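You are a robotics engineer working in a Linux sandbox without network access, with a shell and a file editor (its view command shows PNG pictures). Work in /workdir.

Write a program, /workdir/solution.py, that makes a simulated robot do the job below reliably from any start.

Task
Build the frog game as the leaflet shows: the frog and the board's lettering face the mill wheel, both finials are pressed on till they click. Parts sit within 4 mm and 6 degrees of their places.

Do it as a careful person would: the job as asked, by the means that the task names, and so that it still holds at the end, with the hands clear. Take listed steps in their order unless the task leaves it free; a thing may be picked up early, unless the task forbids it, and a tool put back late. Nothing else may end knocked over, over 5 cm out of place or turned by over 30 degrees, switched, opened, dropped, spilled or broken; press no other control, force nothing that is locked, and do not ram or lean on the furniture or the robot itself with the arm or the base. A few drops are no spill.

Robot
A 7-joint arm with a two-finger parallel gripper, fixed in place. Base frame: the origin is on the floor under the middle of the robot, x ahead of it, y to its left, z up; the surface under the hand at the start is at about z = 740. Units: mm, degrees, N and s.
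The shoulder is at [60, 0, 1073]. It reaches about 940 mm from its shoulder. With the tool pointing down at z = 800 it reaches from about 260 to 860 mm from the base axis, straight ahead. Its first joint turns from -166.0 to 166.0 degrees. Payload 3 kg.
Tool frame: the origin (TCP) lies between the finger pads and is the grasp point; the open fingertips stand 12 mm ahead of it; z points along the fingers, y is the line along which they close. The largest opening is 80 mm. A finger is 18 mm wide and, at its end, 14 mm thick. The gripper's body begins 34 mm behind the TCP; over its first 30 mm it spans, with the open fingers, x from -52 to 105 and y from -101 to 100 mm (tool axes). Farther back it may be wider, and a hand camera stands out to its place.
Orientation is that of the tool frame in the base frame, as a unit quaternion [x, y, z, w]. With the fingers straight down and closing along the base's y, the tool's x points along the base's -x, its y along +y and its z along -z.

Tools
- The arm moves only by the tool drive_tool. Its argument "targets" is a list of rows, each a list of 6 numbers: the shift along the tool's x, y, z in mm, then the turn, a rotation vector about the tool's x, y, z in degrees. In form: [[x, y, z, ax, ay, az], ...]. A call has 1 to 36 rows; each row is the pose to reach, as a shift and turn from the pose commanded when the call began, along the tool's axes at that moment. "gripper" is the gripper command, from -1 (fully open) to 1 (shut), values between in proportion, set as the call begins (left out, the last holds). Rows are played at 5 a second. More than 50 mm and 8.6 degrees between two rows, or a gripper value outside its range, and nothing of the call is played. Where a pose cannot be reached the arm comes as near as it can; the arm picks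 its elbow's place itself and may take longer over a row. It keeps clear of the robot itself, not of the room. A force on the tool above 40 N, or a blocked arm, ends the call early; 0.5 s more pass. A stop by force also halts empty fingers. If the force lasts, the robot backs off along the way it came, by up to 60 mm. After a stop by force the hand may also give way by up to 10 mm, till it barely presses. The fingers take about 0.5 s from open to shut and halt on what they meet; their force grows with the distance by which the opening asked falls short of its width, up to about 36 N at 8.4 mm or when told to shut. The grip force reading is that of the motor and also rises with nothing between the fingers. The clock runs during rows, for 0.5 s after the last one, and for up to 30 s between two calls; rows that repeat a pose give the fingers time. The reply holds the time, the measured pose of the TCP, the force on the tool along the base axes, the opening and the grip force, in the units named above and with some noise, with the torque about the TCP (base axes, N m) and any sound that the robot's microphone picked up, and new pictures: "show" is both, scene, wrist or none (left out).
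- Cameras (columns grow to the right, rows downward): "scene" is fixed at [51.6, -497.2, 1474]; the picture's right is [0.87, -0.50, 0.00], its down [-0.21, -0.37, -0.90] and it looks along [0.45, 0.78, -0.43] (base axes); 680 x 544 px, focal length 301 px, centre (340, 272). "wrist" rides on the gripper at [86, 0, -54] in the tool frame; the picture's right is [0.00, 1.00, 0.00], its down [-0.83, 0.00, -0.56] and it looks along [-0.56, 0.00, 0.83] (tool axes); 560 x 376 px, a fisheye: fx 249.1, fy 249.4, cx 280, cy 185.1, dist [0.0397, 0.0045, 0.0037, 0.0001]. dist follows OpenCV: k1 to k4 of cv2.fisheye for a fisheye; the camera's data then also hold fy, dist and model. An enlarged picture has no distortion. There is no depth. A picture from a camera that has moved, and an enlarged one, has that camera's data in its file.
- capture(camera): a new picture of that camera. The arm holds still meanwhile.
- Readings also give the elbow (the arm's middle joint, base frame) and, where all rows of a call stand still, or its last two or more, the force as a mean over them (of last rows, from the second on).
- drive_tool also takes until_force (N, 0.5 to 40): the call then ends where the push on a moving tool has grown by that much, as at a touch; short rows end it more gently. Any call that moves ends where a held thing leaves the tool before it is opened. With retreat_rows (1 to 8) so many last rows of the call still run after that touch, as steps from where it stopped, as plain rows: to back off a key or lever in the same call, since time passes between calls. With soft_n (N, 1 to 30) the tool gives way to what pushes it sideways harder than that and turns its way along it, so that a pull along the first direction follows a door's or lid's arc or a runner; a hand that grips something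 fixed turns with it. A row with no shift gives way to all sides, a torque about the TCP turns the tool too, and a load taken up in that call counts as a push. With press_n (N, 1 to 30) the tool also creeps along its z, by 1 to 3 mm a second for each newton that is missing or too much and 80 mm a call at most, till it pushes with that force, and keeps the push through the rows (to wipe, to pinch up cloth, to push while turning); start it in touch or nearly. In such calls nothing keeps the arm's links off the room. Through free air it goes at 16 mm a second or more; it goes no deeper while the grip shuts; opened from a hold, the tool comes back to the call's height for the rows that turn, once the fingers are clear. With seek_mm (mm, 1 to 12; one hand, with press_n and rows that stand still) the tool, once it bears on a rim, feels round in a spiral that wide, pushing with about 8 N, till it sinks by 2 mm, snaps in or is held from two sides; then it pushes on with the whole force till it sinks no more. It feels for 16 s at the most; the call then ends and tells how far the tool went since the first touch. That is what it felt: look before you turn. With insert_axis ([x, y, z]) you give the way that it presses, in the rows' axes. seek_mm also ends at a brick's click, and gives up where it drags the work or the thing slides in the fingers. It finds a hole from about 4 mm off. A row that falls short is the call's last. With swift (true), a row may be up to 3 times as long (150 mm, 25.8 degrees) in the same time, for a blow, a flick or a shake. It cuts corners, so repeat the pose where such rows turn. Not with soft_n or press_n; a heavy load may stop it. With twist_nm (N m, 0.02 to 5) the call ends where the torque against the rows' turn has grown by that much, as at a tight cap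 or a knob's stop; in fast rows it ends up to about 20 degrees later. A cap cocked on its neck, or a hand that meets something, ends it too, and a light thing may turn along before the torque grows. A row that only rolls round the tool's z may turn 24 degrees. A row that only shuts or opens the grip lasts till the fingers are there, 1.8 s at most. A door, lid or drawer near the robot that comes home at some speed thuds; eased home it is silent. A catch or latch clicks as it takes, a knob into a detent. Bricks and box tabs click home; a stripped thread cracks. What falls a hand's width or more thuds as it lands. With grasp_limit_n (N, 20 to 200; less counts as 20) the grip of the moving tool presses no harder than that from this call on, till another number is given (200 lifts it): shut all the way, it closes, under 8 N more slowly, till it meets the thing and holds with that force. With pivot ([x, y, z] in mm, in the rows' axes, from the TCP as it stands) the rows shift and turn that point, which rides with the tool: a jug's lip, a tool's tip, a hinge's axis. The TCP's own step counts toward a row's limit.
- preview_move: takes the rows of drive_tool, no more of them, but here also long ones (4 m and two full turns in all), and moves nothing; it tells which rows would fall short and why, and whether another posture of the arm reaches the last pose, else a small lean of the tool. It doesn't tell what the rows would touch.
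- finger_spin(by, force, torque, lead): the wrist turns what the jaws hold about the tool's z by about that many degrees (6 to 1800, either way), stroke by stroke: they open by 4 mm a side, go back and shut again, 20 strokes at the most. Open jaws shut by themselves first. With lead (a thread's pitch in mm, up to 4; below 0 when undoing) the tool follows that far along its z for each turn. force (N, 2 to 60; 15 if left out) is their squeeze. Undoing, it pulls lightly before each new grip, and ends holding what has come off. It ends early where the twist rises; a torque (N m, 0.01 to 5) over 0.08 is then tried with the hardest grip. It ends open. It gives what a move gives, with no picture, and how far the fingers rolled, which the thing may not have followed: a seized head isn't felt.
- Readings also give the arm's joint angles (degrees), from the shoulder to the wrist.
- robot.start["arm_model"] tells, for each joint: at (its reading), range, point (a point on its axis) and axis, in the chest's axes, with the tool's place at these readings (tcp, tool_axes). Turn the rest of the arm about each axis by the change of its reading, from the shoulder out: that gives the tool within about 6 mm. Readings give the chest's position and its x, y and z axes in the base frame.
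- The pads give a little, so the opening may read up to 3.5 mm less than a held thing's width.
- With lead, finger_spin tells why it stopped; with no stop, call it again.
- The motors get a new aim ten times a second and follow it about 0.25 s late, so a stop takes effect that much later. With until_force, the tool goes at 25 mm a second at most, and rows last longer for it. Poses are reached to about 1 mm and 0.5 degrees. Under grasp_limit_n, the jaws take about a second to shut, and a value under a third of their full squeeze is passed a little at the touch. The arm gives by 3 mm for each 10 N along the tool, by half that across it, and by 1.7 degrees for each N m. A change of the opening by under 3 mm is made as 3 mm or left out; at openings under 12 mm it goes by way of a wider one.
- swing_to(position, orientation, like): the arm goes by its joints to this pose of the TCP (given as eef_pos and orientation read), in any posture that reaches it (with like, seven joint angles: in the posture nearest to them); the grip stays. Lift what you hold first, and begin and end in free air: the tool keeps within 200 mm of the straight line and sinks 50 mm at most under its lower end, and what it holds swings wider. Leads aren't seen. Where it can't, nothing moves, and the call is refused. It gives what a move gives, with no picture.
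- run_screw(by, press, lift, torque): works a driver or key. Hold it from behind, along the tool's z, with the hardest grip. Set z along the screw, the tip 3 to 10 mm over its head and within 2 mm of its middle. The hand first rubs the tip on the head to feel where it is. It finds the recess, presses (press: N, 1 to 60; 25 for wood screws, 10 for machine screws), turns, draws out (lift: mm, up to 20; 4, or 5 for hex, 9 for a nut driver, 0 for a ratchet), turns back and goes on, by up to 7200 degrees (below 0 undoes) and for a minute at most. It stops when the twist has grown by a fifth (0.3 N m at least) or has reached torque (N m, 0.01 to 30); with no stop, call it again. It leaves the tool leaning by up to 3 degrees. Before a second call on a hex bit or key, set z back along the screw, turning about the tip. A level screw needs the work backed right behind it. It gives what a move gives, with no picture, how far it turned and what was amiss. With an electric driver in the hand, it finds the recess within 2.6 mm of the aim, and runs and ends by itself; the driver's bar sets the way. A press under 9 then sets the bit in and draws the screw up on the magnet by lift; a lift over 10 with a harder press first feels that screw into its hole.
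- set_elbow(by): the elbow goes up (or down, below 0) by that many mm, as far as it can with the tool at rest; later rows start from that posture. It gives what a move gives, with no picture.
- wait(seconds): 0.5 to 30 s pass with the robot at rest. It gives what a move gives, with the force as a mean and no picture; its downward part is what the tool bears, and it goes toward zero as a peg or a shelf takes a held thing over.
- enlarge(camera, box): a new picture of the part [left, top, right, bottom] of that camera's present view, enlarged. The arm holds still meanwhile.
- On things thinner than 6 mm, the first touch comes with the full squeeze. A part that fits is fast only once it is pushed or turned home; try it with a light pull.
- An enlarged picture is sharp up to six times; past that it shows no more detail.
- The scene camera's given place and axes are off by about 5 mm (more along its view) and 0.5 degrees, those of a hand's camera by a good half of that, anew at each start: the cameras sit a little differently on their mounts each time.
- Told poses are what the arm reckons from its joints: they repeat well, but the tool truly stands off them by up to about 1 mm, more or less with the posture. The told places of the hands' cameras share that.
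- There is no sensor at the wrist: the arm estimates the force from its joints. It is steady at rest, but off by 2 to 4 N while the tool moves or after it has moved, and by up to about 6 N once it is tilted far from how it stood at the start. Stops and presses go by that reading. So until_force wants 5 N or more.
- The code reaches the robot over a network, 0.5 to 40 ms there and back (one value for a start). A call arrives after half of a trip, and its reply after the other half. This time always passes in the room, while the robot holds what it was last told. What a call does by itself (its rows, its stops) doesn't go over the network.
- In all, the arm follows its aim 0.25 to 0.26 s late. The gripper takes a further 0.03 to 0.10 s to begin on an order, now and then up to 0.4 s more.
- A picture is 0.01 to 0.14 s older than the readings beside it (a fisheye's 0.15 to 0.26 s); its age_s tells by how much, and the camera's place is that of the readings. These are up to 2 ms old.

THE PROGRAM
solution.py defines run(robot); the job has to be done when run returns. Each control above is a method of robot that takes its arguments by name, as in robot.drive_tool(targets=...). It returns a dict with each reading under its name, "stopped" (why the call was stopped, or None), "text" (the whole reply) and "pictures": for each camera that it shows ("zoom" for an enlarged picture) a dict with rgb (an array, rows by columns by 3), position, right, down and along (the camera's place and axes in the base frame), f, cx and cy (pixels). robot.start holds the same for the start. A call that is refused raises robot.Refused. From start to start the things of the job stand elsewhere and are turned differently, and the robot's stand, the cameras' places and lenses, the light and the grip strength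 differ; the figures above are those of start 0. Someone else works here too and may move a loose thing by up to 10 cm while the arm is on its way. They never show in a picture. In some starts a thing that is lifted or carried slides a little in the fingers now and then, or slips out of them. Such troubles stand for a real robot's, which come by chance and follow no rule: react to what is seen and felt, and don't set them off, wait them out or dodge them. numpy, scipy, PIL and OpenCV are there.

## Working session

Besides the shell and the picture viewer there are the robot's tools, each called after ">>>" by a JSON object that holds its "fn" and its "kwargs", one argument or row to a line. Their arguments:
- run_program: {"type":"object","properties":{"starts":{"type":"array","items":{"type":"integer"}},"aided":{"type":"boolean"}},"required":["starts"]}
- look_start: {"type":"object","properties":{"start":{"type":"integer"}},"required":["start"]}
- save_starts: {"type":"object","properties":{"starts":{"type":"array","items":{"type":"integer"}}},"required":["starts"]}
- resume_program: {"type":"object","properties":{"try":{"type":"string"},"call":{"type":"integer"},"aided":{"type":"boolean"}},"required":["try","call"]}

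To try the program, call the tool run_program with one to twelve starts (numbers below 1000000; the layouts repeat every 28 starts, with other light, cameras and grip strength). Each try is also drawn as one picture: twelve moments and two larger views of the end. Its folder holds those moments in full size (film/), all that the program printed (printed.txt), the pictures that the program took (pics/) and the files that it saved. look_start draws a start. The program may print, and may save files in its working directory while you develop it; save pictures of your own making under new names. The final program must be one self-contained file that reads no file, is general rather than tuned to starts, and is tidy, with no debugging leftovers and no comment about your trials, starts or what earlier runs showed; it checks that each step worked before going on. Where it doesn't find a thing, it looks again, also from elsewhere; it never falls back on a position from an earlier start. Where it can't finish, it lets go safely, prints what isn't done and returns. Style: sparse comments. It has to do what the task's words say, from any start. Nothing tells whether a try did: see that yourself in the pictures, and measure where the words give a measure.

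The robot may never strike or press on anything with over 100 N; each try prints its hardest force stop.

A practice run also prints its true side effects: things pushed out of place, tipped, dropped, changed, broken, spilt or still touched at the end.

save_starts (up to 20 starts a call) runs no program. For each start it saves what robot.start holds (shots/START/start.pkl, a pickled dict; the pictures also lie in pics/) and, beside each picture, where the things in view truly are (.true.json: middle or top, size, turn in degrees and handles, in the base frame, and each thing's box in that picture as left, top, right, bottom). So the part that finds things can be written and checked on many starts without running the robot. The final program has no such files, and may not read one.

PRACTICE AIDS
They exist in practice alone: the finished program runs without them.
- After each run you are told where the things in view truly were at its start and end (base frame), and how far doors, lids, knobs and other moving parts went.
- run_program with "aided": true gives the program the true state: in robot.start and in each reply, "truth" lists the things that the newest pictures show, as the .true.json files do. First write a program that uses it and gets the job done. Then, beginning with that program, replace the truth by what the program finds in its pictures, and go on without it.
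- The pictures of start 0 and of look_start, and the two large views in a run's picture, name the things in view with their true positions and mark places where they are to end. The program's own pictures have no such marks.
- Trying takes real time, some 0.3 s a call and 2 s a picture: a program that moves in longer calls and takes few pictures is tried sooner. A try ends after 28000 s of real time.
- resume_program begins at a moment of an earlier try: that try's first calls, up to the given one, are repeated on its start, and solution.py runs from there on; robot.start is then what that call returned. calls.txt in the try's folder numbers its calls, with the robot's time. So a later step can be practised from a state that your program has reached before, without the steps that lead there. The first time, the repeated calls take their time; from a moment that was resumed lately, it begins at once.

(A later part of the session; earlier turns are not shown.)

```bash
cd /workdir && ls && wc -l src/*.py && cat src/a_geometry.py src/b_parts.py
```

```text
dev
fv.sh
lg.sh
log.txt
mk.sh
mont.py
pics
runs
shots
solution.py
src
start0
v
  201 src/a_geometry.py
  202 src/b_parts.py
  268 src/c_vision.py
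   65 src/d_kinematics.py
   79 src/e_arm.py
  202 src/f_scene.py
  342 src/g_build.py
 1359 total
"""Builds the frog game. Lengths are in mm, angles in degrees, poses are 4x4 matrices."""
import itertools
from dataclasses import dataclass, replace
from functools import lru_cache

import cv2
import numpy as np
from numpy.linalg import inv, norm
from scipy.spatial import ConvexHull, KDTree
from scipy.spatial.transform import Rotation

# ---------------------------------------------------------------- geometry

EX, EY, EZ = np.eye(3)
SAME = np.eye(4)


def shift(x=0.0, y=0.0, z=0.0):
    T = np.eye(4)
    T[:3, 3] = x, y, z
    return T


def twist(v):
    T = shift(*v[:3])
    T[:3, :3] = cv2.Rodrigues(np.radians(np.array(v[3:], float)))[0]
    return T


def untwist(T):
    return np.r_[T[:3, 3], Rotation.from_matrix(T[:3, :3]).as_rotvec(degrees=True)]


def rx(a):
    return twist([0, 0, 0, a, 0, 0])


def ry(a):
    return twist([0, 0, 0, 0, a, 0])


def rz(a):
    return twist([0, 0, 0, 0, 0, a])


def frame(origin, axes):
    T = shift(*origin)
    T[:3, :3] = axes
    return T


def apply(T, points):
    return np.asarray(points, float) @ T[:3, :3].T + T[:3, 3]


def unit(v):
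    return v / np.maximum(norm(v, axis=-1, keepdims=True), 1e-9)


def heading(v):
    return np.degrees(np.arctan2(v[1], v[0]))


def angle(a, b):
    return np.degrees(np.arccos(np.clip(unit(a) @ unit(b), -1, 1)))


def apart(A, B):
    v = untwist(inv(A) @ B)
    return norm(v[:3]), norm(v[3:])


def raised(T, height):
    return shift(z=height) @ T


def circle(radius, n=24):
    a = np.arange(n) * 2 * np.pi / n
    return radius * np.c_[np.cos(a), np.sin(a), np.zeros(n)]


def along(a, b, spacing):
    n = max(1, int(round(norm(b - a) / spacing)))
    return a + np.outer((np.arange(n) + 0.5) / n, b - a)


class Solid:
    """A convex piece. One without a colour only hides and blocks other things."""

    def __init__(self, points, colour=None):
        hull = ConvexHull(np.asarray(points, float))
        self.colour = colour
        self.corners = hull.points[hull.vertices]
        self.planes = hull.equations[np.unique(hull.equations.round(4), axis=0, return_index=True)[1]]
        self.edges = []
        normals = hull.equations[:, :3]
        for i, neighbours in enumerate(hull.neighbors):
            for k, j in enumerate(neighbours):
                if j > i and normals[i] @ normals[j] < 0.99999:
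                    a, b = hull.points[np.delete(hull.simplices[i], k)]
                    self.edges.append((a, b, normals[i], normals[j], normals[i] + normals[j], colour))


def box(xs, ys, zs, colour=None):
    return Solid(list(itertools.product(xs, ys, zs)), colour)


def lathe(profile, colour=None, T=SAME, n=20):
    return Solid(apply(T, np.vstack([circle(r, n) + z * EZ for r, z in profile])), colour)


def prism(outline, axis, limits, colour=None):
    return Solid([np.insert(np.array(p, float), axis, v) for p in outline for v in limits], colour)


def ellipsoid(centre, radii, colour=None, pitch=0.0):
    a = np.radians(np.arange(0, 181, 30))
    T = shift(*centre) @ rx(pitch) @ np.diag([*radii, 1.0])
    return lathe(list(zip(np.sin(a), np.cos(a))), colour, T, 14)


def rim(loop, normal, colour):
    """Edges of a hole or a printed mark in a face of the given colour."""
    loop = np.asarray(loop, float)
    middle = loop.mean(0)
    return [(a, b, normal, normal, middle - (a + b) / 2, colour) for a, b in zip(loop, np.roll(loop, 1, 0))]


class Model:
    """A rigid thing made of convex pieces, with sample points along its edges."""

    def __init__(self, solids, rims=(), spacing=3.0):
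        self.solids = solids
        self.corners = np.vstack([s.corners for s in solids])
        self.low, self.high = self.corners.min(0), self.corners.max(0)
        self.middle = (self.low + self.high) / 2
        self.radius = norm(self.corners - self.middle, axis=1).max()
        self.hull = self.corners[ConvexHull(self.corners).vertices]
        edges = [e for s in solids for e in s.edges]
        wire = np.vstack([self.hull, self.corners, *(along(a, b, 4) for a, b, *_ in edges)])
        self.wire = wire[np.unique(np.floor(wire / 4), axis=0, return_index=True)[1]]
        rows = [(p, unit(b - a), n1, n2, unit(out), colour)
                for a, b, n1, n2, out, colour in edges + list(rims) if colour for p in along(a, b, spacing)]
        if rows:
            self.points, self.tangents, self.left, self.right, self.outward, self.colours = map(np.array, zip(*rows))
            bend = np.sum(self.left * self.right, axis=1)
            self.flat, self.sharp = bend > 0.99999, bend < 0.75

    def hides(self, eye, points):
        """Which of the segments from the eye to the points pass through the thing."""
        rays = points - eye
        t = np.clip(rays @ (self.middle - eye) / np.sum(rays * rays, axis=1), 0, 1)
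        near = np.flatnonzero(norm(eye + t[:, None] * rays - self.middle, axis=1) < self.radius)
        hidden = np.zeros(len(points), bool)
        for solid in self.solids if len(near) else []:
            rate = rays[near] @ solid.planes[:, :3].T + 1e-12
            t = -(solid.planes[:, :3] @ eye + solid.planes[:, 3]) / rate
            enter = np.where(rate < 0, t, 0).max(1)
            hidden[near] |= enter < np.where(rate > 0, t, 1).min(1).clip(None, 1)
        return hidden

    def clearance(self, points, limit):
        """A lower bound on the distance of the points from the thing, up to the limit."""
        points = points[np.all((points > self.low - limit) & (points < self.high + limit), axis=1)]
        for solid in self.solids if len(points) else []:
            limit = min(limit, (points @ solid.planes[:, :3].T + solid.planes[:, 3]).max(1).min())
        return limit


def joined(placed):
    return Model([Solid(apply(T, s.corners), s.colour) for model, T in placed for s in model.solids])


def distance(first, A, second, B, limit):
    """A lower bound on the distance between two placed models, up to the limit."""
    T = inv(A) @ B
    if norm(apply(T, second.middle) - first.middle) > first.radius + second.radius + limit:
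        return limit
    return min(first.clearance(apply(T, second.wire), limit), second.clearance(apply(inv(T), first.wire), limit))


def bottom(model, T):
    return apply(T, model.hull)[:, 2].min()


def top(model, T):
    return apply(T, model.hull)[:, 2].max()


def resting(model, turn):
    """The pose in which the model, turned like that, lies on the plane z = 0 over the origin."""
    x, y, _ = apply(turn, model.middle)
    return shift(-x, -y, -bottom(model, turn)) @ turn


def line(start, end, step):
    v = untwist(inv(start) @ end)
    n = int(max(norm(v[:3]) / step, norm(v[3:]) / 8)) + 1
    return [start @ twist(v * (k + 1) / n) for k in range(n)]


# ---------------------------------------------------------------- the things

BENCH_Z = 740.0
DECK = 70.0
SIDES = (-1, 1)


def table_model():
    solids = [box((-150, 150), (-110, 110), (50, DECK), "green"), box((-149, 149), (-109, 109), (0, 50))]
    rims = rim(circle(21) + [0, -54, DECK], EZ, "green")
    for s in SIDES:
        solids += [
            box((s * 124, s * 127.7), (-92, 70), (DECK, DECK + 8.7), "wood"),
            box((s * 136.8, s * 140.5), (-92, 70), (DECK, DECK + 8.7), "wood"),
            box((s * 124, s * 140.5), (-92, -86.2), (DECK, DECK + 8.7), "wood"),
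            box((s * 24.7, s * 28.65), (3.3, 75.1), (DECK, DECK + 5.7), "wood"),
            box((-28.65, 28.65), (39.2 + s * 31.75, 39.2 + s * 35.9), (DECK, DECK + 5.7), "wood"),
            box((s * 25, s * 30), (-64, -44), (DECK, DECK + 19), "grey"),
            box((s * 33.7, s * 35.7), (-64, -44), (DECK, DECK + 29.7), "grey"),
        ]
        rims += rim(circle(16) + [s * 80, -54, DECK], EZ, "green") + rim(circle(21) + [s * 80, 40, DECK], EZ, "green")
        rims += rim(apply(shift(s * 132.1, 92.1, DECK) @ rz(45), circle(10.25, 4)), EZ, "green")
        for t in SIDES:
            prong = [(-54 + t * y, DECK + z) for y, z in ((3.4, 0), (10, 0), (10, 32), (7, 32), (3.4, 26))]
            solids.append(prism(prong, 0, (s * 25, s * 30), "grey"))
            rims += rim(circle(4.5, 16) + [s * 80 + t * 26, -54, DECK], EZ, "green")
    return Model(solids, rims, 4)


def frog_model():
    plate = [(s * (24 - inset), t * (31 - inset), z) for s in SIDES for t in SIDES
             for inset, z in ((2, 0), (0, 2), (0, 12))]
    solids = [
        Solid(plate, "grey"),
        ellipsoid((0, 8, 27.4), (20, 20, 17.7), "lime"),
        ellipsoid((0, -4, 38), (17, 16, 17), "lime"),
        ellipsoid((0, -14.5, 47.5), (18, 17.5, 5.1), "lime", 7),
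        ellipsoid((0, -9.1, 63.4), (18, 17.7, 5.4), "lime", -37),
        ellipsoid((0, -8.8, 53), (13.2, 14.7, 5), "red"),
    ]
    for s in SIDES:
        leg = np.vstack([circle(4.5, 10) + [s * 15.1, -24.6, 12], circle(4.5, 10) + [s * 17.1, -12, 32]])
        solids += [ellipsoid((s * 10.1, -0.8, 67.8), (5.6, 5.6, 5.6), "lime"),
                   ellipsoid((s * 14, 15, 19.7), (10, 10.3, 10.4), "lime"), Solid(leg, "lime")]
    return Model(solids, spacing=2.5)


def wheel_model():
    paddle = box((-19, 19), (-18.9, 18.9), (-1.4, 1.4)).corners
    return Model([*(Solid(apply(rx(s * 45), paddle), "yellow") for s in SIDES),
                  lathe([(2.9, -32.3), (2.9, 32.3)], "grey", ry(90))], spacing=2)


def hoop_model():
    rings = [apply(shift(z=36) @ ry(-a) @ shift(26.7), circle(3.9, 14)) for a in range(0, 181, 30)]
    legs = [lathe([(2.5, 0), (3.9, 1.5), (3.9, 36)], "brass", shift(s * 26), 14) for s in SIDES]
    return Model(legs + [Solid(np.vstack(pair), "brass") for pair in zip(rings, rings[1:])], spacing=2)


def post_model():
    tenon = [(s * w, t * w, z) for s in SIDES for t in SIDES for w, z in ((5, 0), (7, 2), (7, 19))]
    solids = [Solid(tenon, "wood"), box((-6, 6), (-6, 6), (19, 114), "wood"),
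              lathe([(4, 114), (4, 123), (3, 125)], "wood", n=16)]
    for s, t in itertools.product(SIDES, SIDES):
        solids.append(Solid([(s * x, t * y, z) for inner, z in ((4.4, 19), (4.4, 110), (5.8, 114))
                             for x in (inner, 11) for y in (inner, 11)], "wood"))
    return Model(solids, spacing=2)


def back_board_model():
    half = [(121, 0), (125.2, 5), (125.2, 90.5), (40, 114.5), (0, 118)]
    stripe = [(-95, -4, 40), (95, -4, 40), (95, -4, 48), (-95, -4, 48)]
    return Model([prism([(s * x, z) for s in SIDES for x, z in half], 1, (-4, 4), "green")], rim(stripe, -EY, "green"), 2)


def side_board_model():
    outline = [(82.5, 0), (85.5, 3), (85.5, 92), (55, 92), (-70, 44), (-85.5, 30), (-85.5, 3), (-82.5, 0)]
    return Model([prism(outline, 0, (-4, 4), "red")], spacing=2)


def finial_model():
    ball = [(9, 12), (12, 16), (13.35, 19.3), (13.35, 24.2), (11.7, 30), (4.9, 35), (1, 35.7)]
    return Model([lathe(profile, "red", n=32) for profile in ([(14, 0), (14, 5.1), (9, 7.1)], [(9, 7), (9, 12)], ball)],
                 rim(circle(4.9, 12), -EZ, "red"), 1.5)


def holder_model():
    return Model([box((-90, 90), (-55, 55), (0, 21.6), "brown")], spacing=4)


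def rack_model():
    blocks = [box((x + s * 5, x + s * 13), (y - 10, y + 10), (8, 26)) for x in (-52, 0, 52) for s in SIDES for y in (-55, 55)]
    return Model([box((-70, 70), (-80, 80), (0, 8), "brown"), *blocks], spacing=4)


def leaflet_model():
    sheet = prism([(-95.5, 4), (60, 266), (61, 265), (-94.5, 3)], 0, (-210.5, 210.5), "paper")
    return Model([sheet, box((-210, 210), (-93, 96), (0, 3))], spacing=8)


@lru_cache(maxsize=None)
def gripper_model(gap):
    solids = [prism([(s * x, z) for s in SIDES for x, z in ((23, -35), (33, -85), (33, -100))], 1, (-101, 101))]
    for s in SIDES:
        for outline in (((0, 12), (14, 12), (14, -10), (0, -10)), ((8, -10), (15, -10), (28, -26), (28, -36), (12, -36))):
            solids.append(prism([(s * (gap / 2 + y), z) for y, z in outline], 0, (-9.2, 9.2)))
    return Model(solids)


@lru_cache(maxsize=None)
def hand_model(gap):
    camera = prism([(66, -60), (100, -39), (106, -44), (116, -66), (65, -115), (30, -115)], 1, (-17, 17))
    return Model([*gripper_model(gap).solids, camera, box((-53, -28), (-28, 28), (-48, -112)),
                  box((-38, 38), (-94, 94), (-100, -155)), lathe([(47, -104), (50, -175), (56, -295)], n=12)])


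DOWN = ry(180)
EIGHT_WAYS = tuple(rz(a) for a in range(0, 360, 45))


@dataclass
class Grip:
    pose: np.ndarray  # of the tool, in the part's frame
    width: float
    cost: float = 0.0
    lean: np.ndarray = None  # how closing the fingers tips the part in its slot
    opening: float = 0.0
    by_tips: bool = False

    def at(self, pose):
        return pose @ self.lean @ self.pose


def grips(width, points, azimuths, tilts, rolls=(0,), leans=(0,), back=0, cost=0.0, play=14):
    """All mixes of the choices, each angle either way; upright ones at the first point cost least."""
    found = []
    azimuths = sorted({(s * a + b) % 360 for s in SIDES for a in azimuths for b in (0, 180)})
    both = [sorted({s * v for v in values for s in SIDES}) for values in (tilts, rolls, leans)]
    for point, azimuth, tilt, roll, lean in itertools.product(points, azimuths, *both):
        pose = shift(*point) @ rz(azimuth) @ ry(tilt) @ rx(roll) @ shift(z=back) @ DOWN
        extra = norm(np.subtract(point, points[0])) / 100 + (abs(tilt) + abs(roll)) / 60 + abs(lean) / 2
        opening = min(width + play + 3 * abs(lean) + abs(roll) / 5, 80)
        found.append(Grip(pose, width, cost + extra, rz(azimuth) @ rx(lean) @ rz(-azimuth), opening))
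    return found


def lying(turn, found):
    """Grips that are given for a part which is turned like that."""
    return [replace(g, pose=inv(turn) @ g.pose) for g in found]


UP_TO_55 = (0, 12, 24, 35, 45, 55)
ALL_ROUND = (*UP_TO_55, 70, 90, 110, 125, 140)

FROG_GRIPS = (grips(39.5, [(0, 0, 45)], [90], ALL_ROUND)
              + grips(40.5, [(0, 0, 45)], [70, 90], ALL_ROUND, (0, 14), cost=1.5, play=18)
              + grips(62, [(0, 0, 15)], [0], ALL_ROUND[3:], (0, 12), cost=2, play=18))
WHEEL_GRIPS = (grips(28, [(0, 0, 16.5)], [0], UP_TO_55, (0, 11))
               + grips(64.5, [(0, 0, 0)], [90, 78], UP_TO_55, (0, 11), cost=2))
HOOP_GRIPS = (grips(7.5, [(0, 0, 62.5)], [0], (0, 10, 20, 30), (0, 14, 28), back=4)
              + grips(59.5, [(0, 0, 34)], [90], ALL_ROUND[3:], (0, 12), back=3, cost=3, play=12))
POST_GRIPS = (grips(22, [(0, 0, 97), (0, 0, 75), (0, 0, 50)], [0, 90], ALL_ROUND)
              + grips(22, [(0, 0, 97), (0, 0, 75), (0, 0, 50)], [0, 90], ALL_ROUND, cost=2, play=6))
BACK_GRIPS = grips(8, [(0, 0, 99), (-50, 0, 94), (50, 0, 94), (-95, 0, 83), (95, 0, 83)], [0], range(0, 41, 8), leans=(0, 4))
SIDE_GRIPS = (grips(8, [(0, 12, 58), (0, 50, 73), (0, -25, 45), (0, -60, 33)], [90], range(0, 57, 8), leans=(0, 4))
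              + [g for y, height in ((-30, 62), (-55, 52), (-15, 68))
                 for g in lying(rx(-90), grips(height, [(0, height / 2, -y)], [0], ALL_ROUND[3:], (0, 14), back=3, cost=3, play=12))])
FINIAL_GRIPS = (grips(26.5, [(0, 0, 22)], range(0, 91, 30), ALL_ROUND)
                + lying(ry(90), grips(26.5, [(22, 0, 0)], [0, 12], UP_TO_55, (0, 12), cost=2.5, play=18))
                + [g for back in (0, 5) for g in lying(ry(90), grips(
                    36, [(15, 0, 0)], range(30, 91, 15), UP_TO_55, (0, 12), back=back, cost=3.5 + back / 2, play=18))])


@dataclass
class Kind:
    name: str
    model: Model
    patch: tuple  # colour, width and height of what catches the eye, and how far off the middle that may be
    lies: tuple = (SAME,)  # the ways it can lie, the usual one first
    grips: list = ()
    alike: tuple = (SAME,)  # turns that leave it the same in its seat
    same: tuple = (SAME,)  # turns that can't be seen
    stands: tuple = ()  # the ways it can be put down on the bench


TABLE = Kind("game table", table_model(), ("green", 200, DECK, 50))
RACK = Kind("board rack", rack_model(), ("red", 90, 50, 80))
HOLDER = Kind("post holder", holder_model(), ("brass", 30, 65, 80))
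LEAFLET = Kind("leaflet", leaflet_model(), ("paper", 250, 80, 200))
FROG = Kind("frog", frog_model(), ("lime", 45, 40, 24), (SAME,), FROG_GRIPS, stands=EIGHT_WAYS)
WHEEL = Kind("mill wheel", wheel_model(), ("yellow", 30, 18, 14), (SAME,), WHEEL_GRIPS,
             [rz(a) @ rx(b) for b in (0, -10, 10, -20, 20) for a in (0, 180)], [rx(a) for a in range(0, 360, 90)], EIGHT_WAYS[:4])
HOOP = Kind("hoop", hoop_model(), ("brass", 40, 4, 36), (rx(90),), HOOP_GRIPS, (SAME, rz(180)),
            stands=[T @ rx(90) for T in EIGHT_WAYS])
POST = Kind("corner post", post_model(), ("wood", 40, 11, 60), (ry(90),), POST_GRIPS, EIGHT_WAYS[::2],
            stands=[T @ ry(90) for T in EIGHT_WAYS])
BACK = Kind("back board", back_board_model(), ("green", 110, 8, 70), (rx(90), rx(-90)), BACK_GRIPS, stands=EIGHT_WAYS)
SIDE = Kind("side board", side_board_model(), ("red", 70, 8, 50), (ry(90), ry(-90)), SIDE_GRIPS,
            stands=[T @ ry(a) for T in EIGHT_WAYS for a in (0, 90, -90)])
FINIAL = Kind("finial", finial_model(), ("red", 27, 14, 14), (ry(90), SAME), FINIAL_GRIPS, [rz(a) for a in range(0, 360, 15)],
              [rz(a) for a in range(360)], (SAME, *(T @ ry(90) for T in EIGHT_WAYS)))
```

```bash
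cd /workdir && cat src/c_vision.py src/d_kinematics.py
```

```text
# ---------------------------------------------------------------- seeing

# Each colour is a convex patch in the plane of log(red / green) and log(green / blue).
COLOURS = {name: ConvexHull(np.multiply(patch, (1, 0.6))).equations.tolist() for name, patch in {
    "green": [(-1.6, -0.1), (-0.05, -0.1), (-0.02, 0.7), (-1.6, 0.7)],
    "lime": [(-1.0, 0.6), (-0.04, 0.45), (-0.04, 3.0), (-1.0, 3.0)],
    "red": [(0.2, -0.4), (3.0, -0.4), (3.0, 0.7), (0.72, 0.7)],
    "yellow": [(-0.08, 0.3), (0.5, 0.95), (0.5, 4.0), (-0.08, 4.0)],
    "brass": [(-0.28, 0.6), (0.1, 0.55), (0.9, 1.15), (0.9, 4.0), (-0.28, 4.0)],
    "wood": [(0.05, 0.3), (0.5, 0.3), (0.75, 1.2), (0.1, 1.2)],
    "brown": [(0.18, 0.1), (0.9, 0.1), (0.9, 1.1), (0.18, 1.1)],
    "grey": [(-0.12, -0.3), (0.22, -0.3), (0.22, 0.6), (-0.12, 0.6)],
    "paper": [(-0.08, -0.08), (0.18, -0.08), (0.18, 0.32), (-0.08, 0.32)],
}.items()}
LEVEL = (8, 8, 0.5, 0.1, 0.1, 10)


def likeness(rgb, colour):
    logs = np.log(rgb + np.float32(4))
    a, b = logs[..., 0] - logs[..., 1], 0.6 * (logs[..., 1] - logs[..., 2])
    outside = np.max([u * a + v * b + w for u, v, w in COLOURS[colour]], axis=0)
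    return np.clip(0.5 - outside / 0.16, 0, 1)


def bounding(inner, outer, colours):
    """How far rows of samples inside an edge have their colour, and how far it ends at the edge."""
    own, ends = np.zeros((2, *inner.shape[:2]), np.float32)
    for colour in set(colours):
        rows = colours == colour
        own[rows] = likeness(inner[rows], colour)
        if colour == "brown":
            ends[rows] = 1.2 * inner[rows, :, 1] < outer[rows, :, 1]
        else:
            ends[rows] = 1 - likeness(outer[rows], colour)
    return own, own * (0.35 + 0.65 * ends)


def camera_pose(picture):
    axes = np.array([picture["right"], picture["down"], picture["along"]]).T
    return frame(picture["position"], Rotation.from_matrix(axes).as_matrix())


def to_pixels(lens, points):
    """Projects points given in the camera's frame."""
    xy, z = points[..., :2], points[..., 2:]
    if lens.get("model") == "fisheye":
        theta = np.minimum(np.arctan2(norm(xy, axis=-1, keepdims=True), z), 1.6)
        flat = unit(xy) * theta * np.polyval([*lens["dist"][::-1], 1], theta ** 2)
    else:
        flat = xy / np.maximum(z, 1.0)
    return flat * [lens["f"], lens.get("fy", lens["f"])] + [lens["cx"] - 0.5, lens["cy"] - 0.5]


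def sample(image, pixels):
    grid = pixels.astype(np.float32)
    return cv2.remap(image, grid[..., 0], grid[..., 1], cv2.INTER_LINEAR, borderMode=cv2.BORDER_REPLICATE)


class Camera:
    """Holds what is learnt about the error of a camera's mount."""

    def __init__(self):
        self.error = np.eye(4)


class View:
    def __init__(self, picture, camera, screens=()):
        self.lens, self.camera, self.screens = picture, camera, list(screens)
        self.told = camera_pose(picture)
        self.size = np.array(picture["rgb"].shape[1::-1])
        self.rgb = cv2.GaussianBlur(picture["rgb"].astype(np.float32), (0, 0), 0.7)

    @property
    def pose(self):
        return self.told @ self.camera.error

    def project(self, points):
        return to_pixels(self.lens, apply(inv(self.pose), points))

    def shows(self, points, screens=(), border=4):
        pixels = self.project(points)
        seen = np.all((pixels > border) & (pixels < self.size - 1 - border), axis=1)
        for model, T in [*self.screens, *screens]:
            seen[seen] = ~model.hides(apply(inv(T), self.pose[:3, 3]), apply(inv(T), points[seen]))
        return seen


def visible_edges(model, T, view, screens=()):
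    """Indices of the edge samples in sight, and which of them bound a colour."""
    eye = apply(inv(T), view.pose[:3, 3])
    sight = unit(eye - model.points)
    left, right = np.sum(model.left * sight, axis=1), np.sum(model.right * sight, axis=1)
    front = np.minimum(left, right) > 0.12
    outline = (left * right < 0) | (front & model.flat)
    index = np.flatnonzero((outline | front & model.sharp) & (abs(np.sum(model.tangents * sight, axis=1)) < 0.95))
    probes = model.points[index] + 0.15 * model.outward[index] + 0.6 * sight[index]
    index = index[view.shows(apply(T, probes), [(model, T), *screens])]
    return index, outline[index]


def edge_frames(model, T, view, index):
    """Pixels, tangents, outward normals and pixels per mm of edge samples."""
    points = model.points[index]
    pixels, ahead, outside = (view.project(apply(T, points + 0.1 * step))
                              for step in (0, model.tangents[index], model.outward[index]))
    tangents = unit(ahead - pixels)
    normals = tangents[:, ::-1] * [1, -1]
    normals *= np.where(np.sum(normals * (outside - pixels), axis=1) < 0, -1, 1)[:, None]
    return pixels, tangents, normals, view.lens["f"] / apply(inv(view.pose) @ T, points)[:, 2]


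@dataclass
class Matches:
    view: View
    points: np.ndarray
    normals: np.ndarray
    pixels: np.ndarray
    weights: np.ndarray
    outline: np.ndarray
    coloured: np.ndarray
    scale: np.ndarray

    def misfit(self, camera_from_thing):
        pixels = to_pixels(self.view.lens, apply(camera_from_thing, self.points))
        return np.sum((pixels - self.pixels) * self.normals, axis=1) / self.scale


def match_edges(model, T, view, screens, reach):
    """Looks for the picture's edge within reach of each visible edge sample."""
    index, outline = visible_edges(model, T, view, screens)
    if len(index) < 5:
        return None
    pixels, tangents, normals, scale = edge_frames(model, T, view, index)
    span = np.maximum(reach * scale, 1.5)[:, None]
    inset = int(np.clip(0.9 * np.median(scale), 3, 8))
    n = int(min(np.median(span), 60)) + inset + 2
    steps = np.arange(-n, n + 1.0)
    line = pixels[:, None] + steps[:, None] * normals[:, None]
    strip = sum(sample(view.rgb, line + k * tangents[:, None]) for k in (-1.5, 0, 1.5)) / 3
    slope = norm(np.gradient(strip, axis=1), axis=2)
    inner, bounded = bounding(np.roll(strip, inset, axis=1), np.roll(strip, -inset, axis=1), model.colours[index])
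    contrast = slope / (slope + 2 + 0.03 * strip.mean(2))
    peaks = (slope >= np.roll(slope, 1, axis=1)) & (slope > np.roll(slope, -1, axis=1)) & (contrast > 0.25)
    merit = contrast * np.where(outline[:, None], 0.15 + 0.85 * bounded, 0.1 + 0.2 * inner)
    score = merit * peaks * np.exp(-(steps / span) ** 2) * (abs(steps) < np.minimum(n - inset + 1, 1.5 * span))
    rows, best = np.arange(len(index)), score.argmax(1).clip(1, 2 * n - 1)
    before, at, after = (slope[rows, best + k] for k in (-1, 0, 1))
    offset = steps[best] + np.clip(0.5 * (after - before) / np.maximum(2 * at - before - after, 1e-6), -0.5, 0.5)
    weights = merit[rows, best] * (score[rows, best] > 0)
    return Matches(view, model.points[index], normals, pixels + offset[:, None] * normals, weights, outline,
                   inner[rows, best], scale)


def solve(misfit, x, sigma, weights, width, rounds=3):
    """Robust Gauss-Newton steps with a Gaussian prior about zero."""
    for _ in range(rounds):
        r = misfit(x)
        J = np.array([misfit(x + d) - r for d in 1e-3 * np.eye(len(x))]).T / 1e-3
        w = weights / (1 + (r / width) ** 2) ** 2 / (2 * width) ** 2
        H = J.T @ (J * w[:, None]) + np.diag(sigma ** -2.0)
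        x = x - np.linalg.solve(H, J.T @ (w * r) + x / sigma ** 2)
    return x


@dataclass
class Fit:
    pose: np.ndarray
    quality: float = 0.0  # the share of the outline that was found, in the right colour
    count: int = 0
    merit: float = 0.0  # a finer score, for choosing between fits


def fit(model, guess, views, sigma, screens=(), pivot=None, reaches=(5, 3, 1.5, 0.8, 0.6)):
    """Moves the model onto the edges in the views. Sigma is the prior, in the pivot's frame."""
    pivot = shift(*apply(guess, model.middle)) if pivot is None else pivot
    local, x = inv(pivot) @ guess, np.zeros(6)
    for reach in reaches:
        found = [m for v in views if (m := match_edges(model, pivot @ twist(x) @ local, v, screens, reach))]
        if not found:
            return Fit(guess)
        cameras = [inv(m.view.pose) @ pivot for m in found]

        def misfit(x):
            return np.concatenate([m.misfit(C @ twist(x) @ local) for m, C in zip(found, cameras)])

        weights, outline, coloured, scale = (np.concatenate([getattr(m, name) for m in found])
                                             for name in ("weights", "outline", "coloured", "scale"))
        x = solve(misfit, x, np.array(sigma, float), weights, np.maximum(0.5 * reach, 0.7 / scale))
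    off = abs(misfit(x)) / np.maximum(0.6, 1.2 / scale)
    good, merit, count = (off < 1) & (weights > 0) & (coloured > 0.3), np.sqrt(weights) / (1 + 4 * off ** 2), outline.sum()
    return Fit(pivot @ twist(x) @ local, good[outline].sum() / (count + 3), count, merit[outline].sum() / (count + 3))


def calibrate(camera, model, T, views, screens=()):
    """Finds the error of the camera's mount from views of one thing from several sides."""
    sigma = np.r_[3, 3, 3, 0.4, 0.4, 0.4, 20, 20, 0.7, 0.05, 0.05, 5, [0.15, 0.15, 0.15, 0.02, 0.02, 0.02] * len(views)]
    x = np.r_[untwist(camera.error), np.zeros(len(sigma) - 6)]
    found = []
    for view in views:
        rough = rank(model, [raised(T, h) for h in (-6, 0, 6)], grid(25, 2), [view], screens, 2)[0][1]
        own = fit(model, rough, [view], (8, 8, 8, 1, 1, 2), screens)
        found.append(match_edges(model, own.pose, view, screens, 0.8))

    def misfit(x):
        return np.concatenate([m.misfit(inv(m.view.told @ twist(x[:6]) @ twist(wobble)) @ T @ twist(x[6:12]))
                               for m, wobble in zip(found, x[12:].reshape(-1, 6))])

    for width in (8, 2, 0.6, 0.3):
        weights = np.concatenate([m.weights for m in found]) * (width / 0.3) ** 2
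        x = solve(misfit, x, sigma, weights, width, 2)
    camera.error = twist(x[:6])
    return T @ twist(x[6:12]), abs(x[12:] / sigma[12:]).max()


def grid(radius, step):
    ticks = np.arange(-(radius // step), radius // step + 1) * step
    return np.array([(x, y, 0.0) for x in ticks for y in ticks if np.hypot(x, y) <= radius])


def rank(model, poses, offsets, views, screens, step):
    """Slides each pose over the offsets to where its outline best bounds its colours; best first."""
    ranked = []
    for T in poses:
        total, count = np.zeros(len(offsets)), 12
        for view in views:
            index, outline = visible_edges(model, T, view, screens)
            index = index[outline][::1 + outline.sum() // 130]
            if len(index) < 5:
                continue
            _, _, normals, scale = edge_frames(model, T, view, index)
            pixels = view.project(apply(T, model.points[index])[:, None] + offsets)
            across = (normals * np.maximum(1.5, 0.6 * step * scale)[:, None])[:, None]
            inner, outer = sample(view.rgb, pixels - across), sample(view.rgb, pixels + across)
            change = norm(inner - outer, axis=2)
            merit = change / (change + 8 + 0.15 * inner.mean(2)) * (0.1 + bounding(inner, outer, model.colours[index])[1])
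            total, count = total + merit.sum(0), count + len(index)
        ranked.append((total.max() / count, shift(*offsets[total.argmax()]) @ T))
    return sorted(ranked, key=lambda item: -item[0])


def blobs(view, colour, height, size, centre, radius, count, screens=()):
    """Places on a level plane where the view shows a patch of the colour about that wide."""
    step = max(3.0, size / 16)
    ticks = np.arange(-radius, radius, step)
    points = np.dstack([*np.meshgrid(centre[0] + ticks, centre[1] + ticks), np.full((len(ticks),) * 2, height)])
    pixels = view.project(points)
    own = likeness(sample(view.rgb, pixels), colour) * np.all((pixels > 0) & (pixels < view.size), axis=2)
    own[own > 0] *= view.shows(points[own > 0], screens)
    n = int(size / step)
    response = cv2.blur(own, (n, n)) - cv2.blur(own, (3 * n, 3 * n))
    places = []
    while len(places) < count and response.max() > 0.06:
        places.append(points.reshape(-1, 3)[response.argmax()])
        response[norm(points - places[-1], axis=2) < size] = 0
    return places


def search(model, rests, radius, views, screens):
    """The best fit of the model within the radius of one of the poses, turned any way about the vertical."""
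    step = np.clip(model.radius / 18, 2.5, 10)
    yaws = np.linspace(0, 360, 4 * int(np.clip(0.7 * model.radius / step, 4, 12)), endpoint=False)
    middles = [apply(T, model.middle) for T in rests]
    poses = [shift(*p) @ rz(a) @ shift(*-p) @ T for T, p in zip(rests, middles) for a in yaws]
    ranked = rank(model, poses, grid(radius, step), views, screens, step)
    fits = [fit(model, T, views, LEVEL, screens, reaches=(2 * step, 1.5 * step, step, 2, 1, 0.6)) for _, T in ranked[:6]]
    return max(fits, key=lambda f: f.quality, default=Fit(None))


# ---------------------------------------------------------------- the arm


class Trouble(Exception):
    """A step did not go as planned."""


class Kinematics:
    def __init__(self, start):
        model = start["arm_model"]
        chest = frame(start["chest position"], np.array(start["chest axes"]).T)
        self.at = np.array(model["at"])
        self.limits = np.array(model["range"]).T
        self.points = apply(chest, model["point"])
        self.axes = unit(np.array(model["axis"]) @ chest[:3, :3].T)
        self.tool = chest @ frame(model["tcp"], Rotation.from_matrix(np.array(model["tool_axes"]).T).as_matrix())
        self.shoulder = self.points[0]

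    def forward(self, q):
        """Tool poses, joint points and joint axes for rows of joint angles."""
        T = np.tile(np.eye(4), (len(q), 1, 1))
        points, axes = [], []
        for point, axis, turn in zip(self.points, self.axes, np.radians(q - self.at).T):
            points.append(T[:, :3, :3] @ point + T[:, :3, 3])
            axes.append(T[:, :3, :3] @ axis)
            K, turn = np.cross(np.eye(3), axis), turn[:, None, None]
            step = np.tile(np.eye(4), (len(q), 1, 1))
            step[:, :3, :3] += np.sin(turn) * K + (1 - np.cos(turn)) * (K @ K)
            step[:, :3, 3] = point - step[:, :3, :3] @ point
            T = T @ step
        return T @ self.tool, np.stack(points, 1), np.stack(axes, 1)

    def inverse(self, goals, seeds=None):
        """Joint angles with the elbow up, and a cost that is infinite where a goal is out of reach."""
        goals = np.array(goals)
        low, high = self.limits[0] + 7, self.limits[1] - 7
        low[3], high[3] = 33, self.limits[1, 3] - 3
        if seeds is None:
            R = goals[:, :3, :3] @ DOWN[:3, :3]
            azimuth = heading([R[:, 0, 0] + R[:, 1, 1], R[:, 1, 0] - R[:, 0, 1]])
            q = np.tile([0.0, 25, 0, 110, 0, 45, 0], (len(goals), 1))
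            q[:, 0] = heading((goals[:, :3, 3] - 200 * goals[:, :3, 2] - self.shoulder).T)
            centre = self.limits[:, 6].mean()
            q[:, 6] = (q[:, 0] - azimuth - centre + 180) % 360 - 180 + centre
        else:
            q = np.broadcast_to(seeds, (len(goals), 7)).astype(float)
        freedom = np.array([1, 1, 0.05, 1, 1, 1, 1])
        for _ in range(30):
            q = np.clip(q, low, high)
            T, points, axes = self.forward(q)
            turn = Rotation.from_matrix(goals[:, :3, :3] @ T[:, :3, :3].transpose(0, 2, 1)).as_rotvec()
            error = np.c_[(goals[:, :3, 3] - T[:, :3, 3]) / 300, turn]
            missed = norm(error, axis=1)
            if missed.max() < 1e-3:
                break
            Jt = np.concatenate([np.cross(axes, T[:, None, :3, 3] - points) / 300, axes], axis=2)
            free = Jt * freedom[:, None]
            pull = np.linalg.solve(Jt.transpose(0, 2, 1) @ free + 1e-3 * np.eye(6), error[..., None])
            step = np.degrees(free @ pull)[..., 0]
            q = q + step / np.maximum(1, abs(step).max(1, keepdims=True) / 25)
        q = np.clip(q, low, high)
        cramped = np.maximum(0, 1 - np.minimum(q - low, high - q) / 20)
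        return q, np.where(missed < 2e-3, np.sum(cramped ** 2, axis=1), np.inf)
```

```bash
cd /workdir && cat src/e_arm.py src/f_scene.py
```

```text
class Arm:
    def __init__(self, robot):
        self.robot, self.kinematics, self.camera = robot, Kinematics(robot.start), Camera()
        self.clicks = 0
        self.note(robot.start)
        self.lens = robot.capture(camera="wrist")["pictures"]["wrist"]
        self.mount = inv(self.pose) @ camera_pose(self.lens)

    def note(self, reply):
        self.pose = frame(reply["eef_pos"], Rotation.from_quat(reply["orientation"]).as_matrix())
        self.joints, self.gap = np.array(reply["joint angles"]), reply["finger_gap"]
        self.push, self.stopped = reply["wrist_force"][2], reply["stopped"]
        self.clicks += any(sound in str(reply.get("heard")) for sound in ("snap", "click"))
        self.still, self.picture = False, None
        return not self.stopped

    def follow(self, poses, **options):
        """Plays the poses as rows, measured from where the tool is. True unless it was stopped."""
        origin = self.pose
        for k in range(0, len(poses), 36):
            rows = [untwist(inv(origin) @ T).tolist() for T in poses[k:k + 36]]
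            if not self.note(self.robot.drive_tool(targets=rows, **options)):
                return False
            origin = poses[k + len(rows) - 1]
        return True

    def drive(self, goal, step=30, **options):
        return self.follow(line(self.pose, goal, step), **options)

    def rise(self, height, step=30):
        return self.drive(raised(self.pose, height), step)

    def settle(self, goal, heights):
        """Comes down over the goal in steps, each of which makes up for the error of the last."""
        return all(self.drive(raised(goal, height), 5, until_force=9) for height in heights)

    def swing(self, joints):
        start = self.joints
        for parts in (int(abs(joints - start)[0] / 60) + 1, 4):
            try:
                for q in np.linspace(self.joints, joints, parts + 1)[1:]:
                    T = self.kinematics.forward(q[None])[0][0]
                    quaternion = Rotation.from_matrix(T[:3, :3]).as_quat()
                    if not self.note(self.robot.swing_to(position=T[:3, 3].tolist(), orientation=quaternion.tolist(),
                                                         like=q.tolist())):
                        return False
                return True
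            except self.robot.Refused:
                continue
        raise Trouble("the arm can't swing there")

    def set_gap(self, gap):
        self.follow([self.pose] * 2, gripper=float(np.clip(1 - gap / 40, -1, 1)))

    def rest(self):
        if not self.still:
            self.note(self.robot.wait(seconds=0.5))
            self.still = True

    def as_view(self, picture):
        return View(picture, self.camera, [(gripper_model(round(self.gap)), self.pose)])

    def view(self):
        self.rest()
        self.picture = self.picture or self.robot.capture(camera="wrist")["pictures"]["wrist"]
        return self.as_view(self.picture)

    def zoom(self, centre, radius):
        """An enlarged view of a ball in the room, or the whole view if that is no better."""
        self.rest()
        p = apply(inv(self.pose @ self.mount @ self.camera.error), centre)
        half = min(radius * norm(p) / max(p[2], 1), 0.9 * p[2])
        pixels = to_pixels(self.lens, p + half * np.array([EX, -EX, EY, -EY]))
        low, high = np.maximum(pixels.min(0), 0), np.minimum(pixels.max(0), self.lens["rgb"].shape[1::-1])
        if angle(p, EZ) > 65 or min(high - low) < 20:
            return self.view()
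        return self.as_view(self.robot.enlarge(camera="wrist", box=[int(v) for v in (*low, *high)])["pictures"]["zoom"])


# ---------------------------------------------------------------- the scene

SEEN, SURE = 0.5, 0.65


@dataclass
class Place:
    stand: "Thing"  # None on the bench
    local: np.ndarray
    depth: float  # how far a part goes down from the first touch
    cost: float = 0.0

    @property
    def pose(self):
        return self.stand.pose @ self.local if self.stand else self.local


class Thing:
    """Its pose is kept relative to what carries it, and is None while it has to be looked for."""

    def __init__(self, kind, seat=None, carrier=None, local=None):
        self.kind, self.model, self.name, self.seat = kind, kind.model, kind.name, seat
        self.carrier, self.local, self.gripped, self.hint, self.clicked = carrier, local, None, None, False

    @property
    def seated(self):
        return self.carrier is self.seat.stand

    @property
    def done(self):
        return self.seated and (self.clicked or self.kind is not FINIAL)

    @property
    def pose(self):
        base = SAME if self.carrier is None else self.carrier.pose
        return None if base is None or self.local is None else base @ self.local

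    @property
    def middle(self):
        return apply(self.pose, self.model.middle)

    def put(self, pose, carrier=None):
        self.carrier, self.local = carrier, pose if carrier is None else inv(carrier.pose) @ pose

    def lose(self):
        if self.pose is not None:
            self.hint = self.middle
        self.carrier = self.local = None


class Scene:
    def __init__(self, arm):
        self.arm = arm
        self.table, self.rack, self.holder, self.leaflet = self.fixtures = [Thing(k) for k in (TABLE, RACK, HOLDER, LEAFLET)]

        def seat(x, y, z, depth):
            return Place(self.table, shift(x, y, DECK + z), depth)

        posts = [Thing(POST, seat(s * 132.1, 92.1, -19, 19), self.holder, shift(s * 30 - 25, 25, 6)) for s in SIDES]
        self.parts = [
            Thing(FROG, seat(0, 39.2, 0, 6)),
            Thing(WHEEL, seat(0, -54, 22, 12)),
            *(Thing(HOOP, seat(s * 80, -54, -20, 20), self.holder, shift(s * 45, -30, 6)) for s in SIDES),
            *posts,
            Thing(BACK, seat(0, 92.1, 0, 95), self.rack, shift(-52, 0, 8) @ rz(90)),
            *(Thing(SIDE, seat(s * 132.2, 0, 0, 95), self.rack, shift(26 - s * 26, 0, 8)) for s in SIDES),
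            *(Thing(FINIAL, Place(post, shift(z=115), 10)) for post in posts),
        ]
        self.slots = [(p.kind, Place(p.carrier, p.local, 17)) for p in self.parts if p.carrier is self.holder]
        racked = ([(BACK, shift(y=y) @ rz(90)) for y in (0, -55, 55)] + [(SIDE, shift(y=y)) for y in (0, -25, 25)]
                  + [(SIDE, shift(0, y - 40, 85.5) @ rx(-90)) for y in (-55, 55)])
        self.slots += [(kind, Place(self.rack, shift(x, 0, 8) @ rz(a) @ T, 19))
                       for kind, T in racked for x in (-52, 0, 52) for a in (0, 180)]
        self.ground = []

    def known(self, *without):
        return [t for t in self.fixtures + self.parts if t.pose is not None and t not in without]

    def held(self):
        return next((p for p in self.parts if p.carrier is self.arm), None)

    def screens(self, *without):
        return [(t.model, t.pose) for t in self.known(*without)]

    def outline(self, thing):
        """The model to look for, with what a stand still holds, and the things that may hide it."""
        load = [p for p in self.parts if p.carrier is thing and thing is not self.table]
        model = joined([(thing.model, SAME), *((p.model, p.local) for p in load)]) if load else thing.model
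        return model, self.screens(thing, *load)

    def floor(self, point):
        """The height of what a thing would lie on there."""
        for stand, height in ((self.table, DECK), (self.holder, HOLDER.model.high[2]), (self.rack, 8)):
            if stand.pose is not None and all(abs(apply(inv(stand.pose), point)[:2]) < stand.model.high[:2]):
                return stand.pose[2, 3] + height
        return BENCH_Z if self.table.pose is None else self.table.pose[2, 3]

    def spot(self, thing, centre, radius):
        """Looks for the thing about the centre, from where the hand is."""
        wide, (model, screens) = self.arm.view(), self.outline(thing)
        colour, width, height, spread = thing.kind.patch
        places = blobs(wide, colour, BENCH_Z + height, width, centre, radius, 4, screens)
        best = Fit(None)
        for place, reach in [(p, spread) for p in places] + [(centre, 120)] * (thing in self.fixtures):
            if best.quality < SURE:
                view = wide if thing in self.fixtures else self.arm.zoom(place, model.radius + reach + 10)
                rests = [shift(*place[:2], BENCH_Z) @ resting(model, turn) for turn in thing.kind.lies]
                found = search(model, rests, reach, [view], screens)
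                if found.quality > best.quality and found.count > 30 and self.vacant(thing, found.pose):
                    best = found
        if best.quality > SEEN:
            thing.put(best.pose)
            self.ground += list(apply(best.pose, thing.model.hull)[:, :2])
        return best.quality > SEEN

    def vacant(self, thing, pose):
        others = [t for t in self.known(thing) if t.carrier is not thing]
        return all(norm(apply(pose, thing.model.middle) - t.middle) > 12 and distance(thing.model, pose, t.model, t.pose, 0) > -5
                   for t in others)

    def refresh(self):
        """Follows up things in view that are no longer where they were. True if there were any."""
        moved = False
        for thing in self.known(self.leaflet):
            if thing.carrier is None:
                model, screens = self.outline(thing)
                before, found = thing.pose, fit(model, thing.pose, [self.arm.view()], LEVEL, screens)
                if found.count > 30 and (found.quality < 0.4 or apart(before, found.pose)[0] > 6):
                    moved |= self.spot(thing, thing.middle, 150 + model.radius) and apart(before, thing.pose)[0] > 4
        return moved

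    def measure(self, part):
        """Takes a close look at a part that is about to be gripped."""
        view = self.arm.zoom(part.middle, part.model.radius + 12)
        if part.carrier:
            self.measure_stand(part.carrier, view)
        sigma = (1, 1, 0.1, 0.1, 0.1, 2) if part.carrier else (8, 8, 0.1, 0.1, 0.1, 15)
        found = fit(part.model, part.pose, [view], sigma, self.screens(part))
        if found.quality < 0.35:
            part.lose()
            raise Trouble("it is not where it was")
        part.put(found.pose, part.carrier)

    def measure_held(self, part, doubt=False):
        """Sees how the part sits between the fingers, where it may have slid or turned."""
        hand, model, screens = self.arm.pose, part.model, self.screens(part)
        views = [self.arm.zoom(part.middle, model.radius + 10)]
        firm = (0.7, 0.7, 0.5, 4, 4, 4) if part.kind in (FROG, WHEEL, FINIAL) else (0.5, 0.5, 0.3, 0.4, 0.6, 0.5)
        kept = fit(model, hand @ part.gripped, views, firm, screens, hand)
        rolls = range(-24, 25, 6) if part.kind is HOOP else (0,)
        turned = [hand @ ry(s * a) @ rx(b) @ part.local for s in SIDES for a in (1, 4, 8, 13, 19, 27, 37, 50) for b in rolls]
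        slid = rank(model, turned, np.outer(range(-30, 7, 2), EZ), views, screens, 2)
        pivot = shift(*hand[:3, 3]) @ rz(heading(hand[:3, 1]) - 90)
        loose = np.maximum(firm, (1, 0.5, 4, 6 if part.kind is HOOP else 0, 4, 0))
        best = max((fit(model, T, views, loose, screens, pivot) for _, T in [(0, part.pose), *slid[:5]]), key=lambda f: f.merit)
        if best.merit > (1.05 if doubt else 1.2) * kept.merit:
            kept, part.gripped = best, inv(hand) @ best.pose
        part.put(kept.pose, self.arm)

    def measure_stand(self, stand, view):
        model, screens = self.outline(stand)
        sigma = (1, 1, 0.2, 1, 1, 1.5) if stand.kind is POST else LEVEL
        found = fit(model, stand.pose, [self.arm.view(), view], sigma, screens, stand.pose)
        if found.quality < 0.35 and found.merit < 0.3:
            (stand.carrier or stand).lose()
            raise Trouble(f"the {stand.name} is not where it was")
        stand.put(found.pose, stand.carrier)

    def confirm(self, part):
        """Whether the part is seen to sit in its seat."""
        seat, screens = part.seat.pose, self.screens(part)
        views = [self.arm.zoom(part.middle, part.model.radius + 12)]
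        spins = [rx(a) for a in range(0, 90, 15)] if part.kind is WHEEL else [SAME]
        found = max((fit(part.model, seat @ spin, views, (1, 1, 1, 3, 3, 3), screens) for spin in spins), key=lambda f: f.quality)
        off = norm(apply(found.pose, part.model.middle) - apply(seat, part.model.middle))
        axes = {"mill wheel": [0], "finial": [2]}.get(part.name, [0, 2])
        return found.quality > 0.42 and off < 3.5 and all(angle(found.pose[:3, k], seat[:3, k]) < 5 for k in axes)

    def clearings(self, part):
        """Free places on the bench, within the ground that things were seen to stand on."""
        points = self.table.pose[:3, 3] + grid(600, 20)
        bounds = ConvexHull(self.ground).equations
        inside = -(points[:, :2] @ bounds[:, :2].T + bounds[:, 2]).max(1)
        free = KDTree(np.vstack([apply(T, model.wire)[:, :2] for model, T in self.screens(part)])).query(points[:, :2])[0]
        score = np.minimum(free, 150) - 0.15 * abs(norm(points[:, :2], axis=1) - 560)
        found = []
        for k in np.argsort(-score):
            p = points[k]
            if inside[k] > 0.2 * part.model.radius and free[k] > 45 and self.floor(p) == p[2]:
                found += [p] * all(norm(p - other) > 70 for other in found)
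        return found[:3]

    def stopovers(self, part):
        places = [place for owner, place in self.slots if owner is part.kind]
        places += [Place(None, shift(*p) @ resting(part.model, turn), 0, 3.0) for p in self.clearings(part) for turn in part.kind.stands]
        return [p for p in places if all(distance(part.model, p.pose, *other, 15) >= 15 for other in self.screens(part, p.stand))]

    def room(self, hand, T, things, limit):
        """Distances from the hand at that pose to the bench and to each of the things."""
        return np.array([bottom(hand, T) - BENCH_Z, *(distance(hand, T, *thing, limit) for thing in things)]).clip(None, limit)
```

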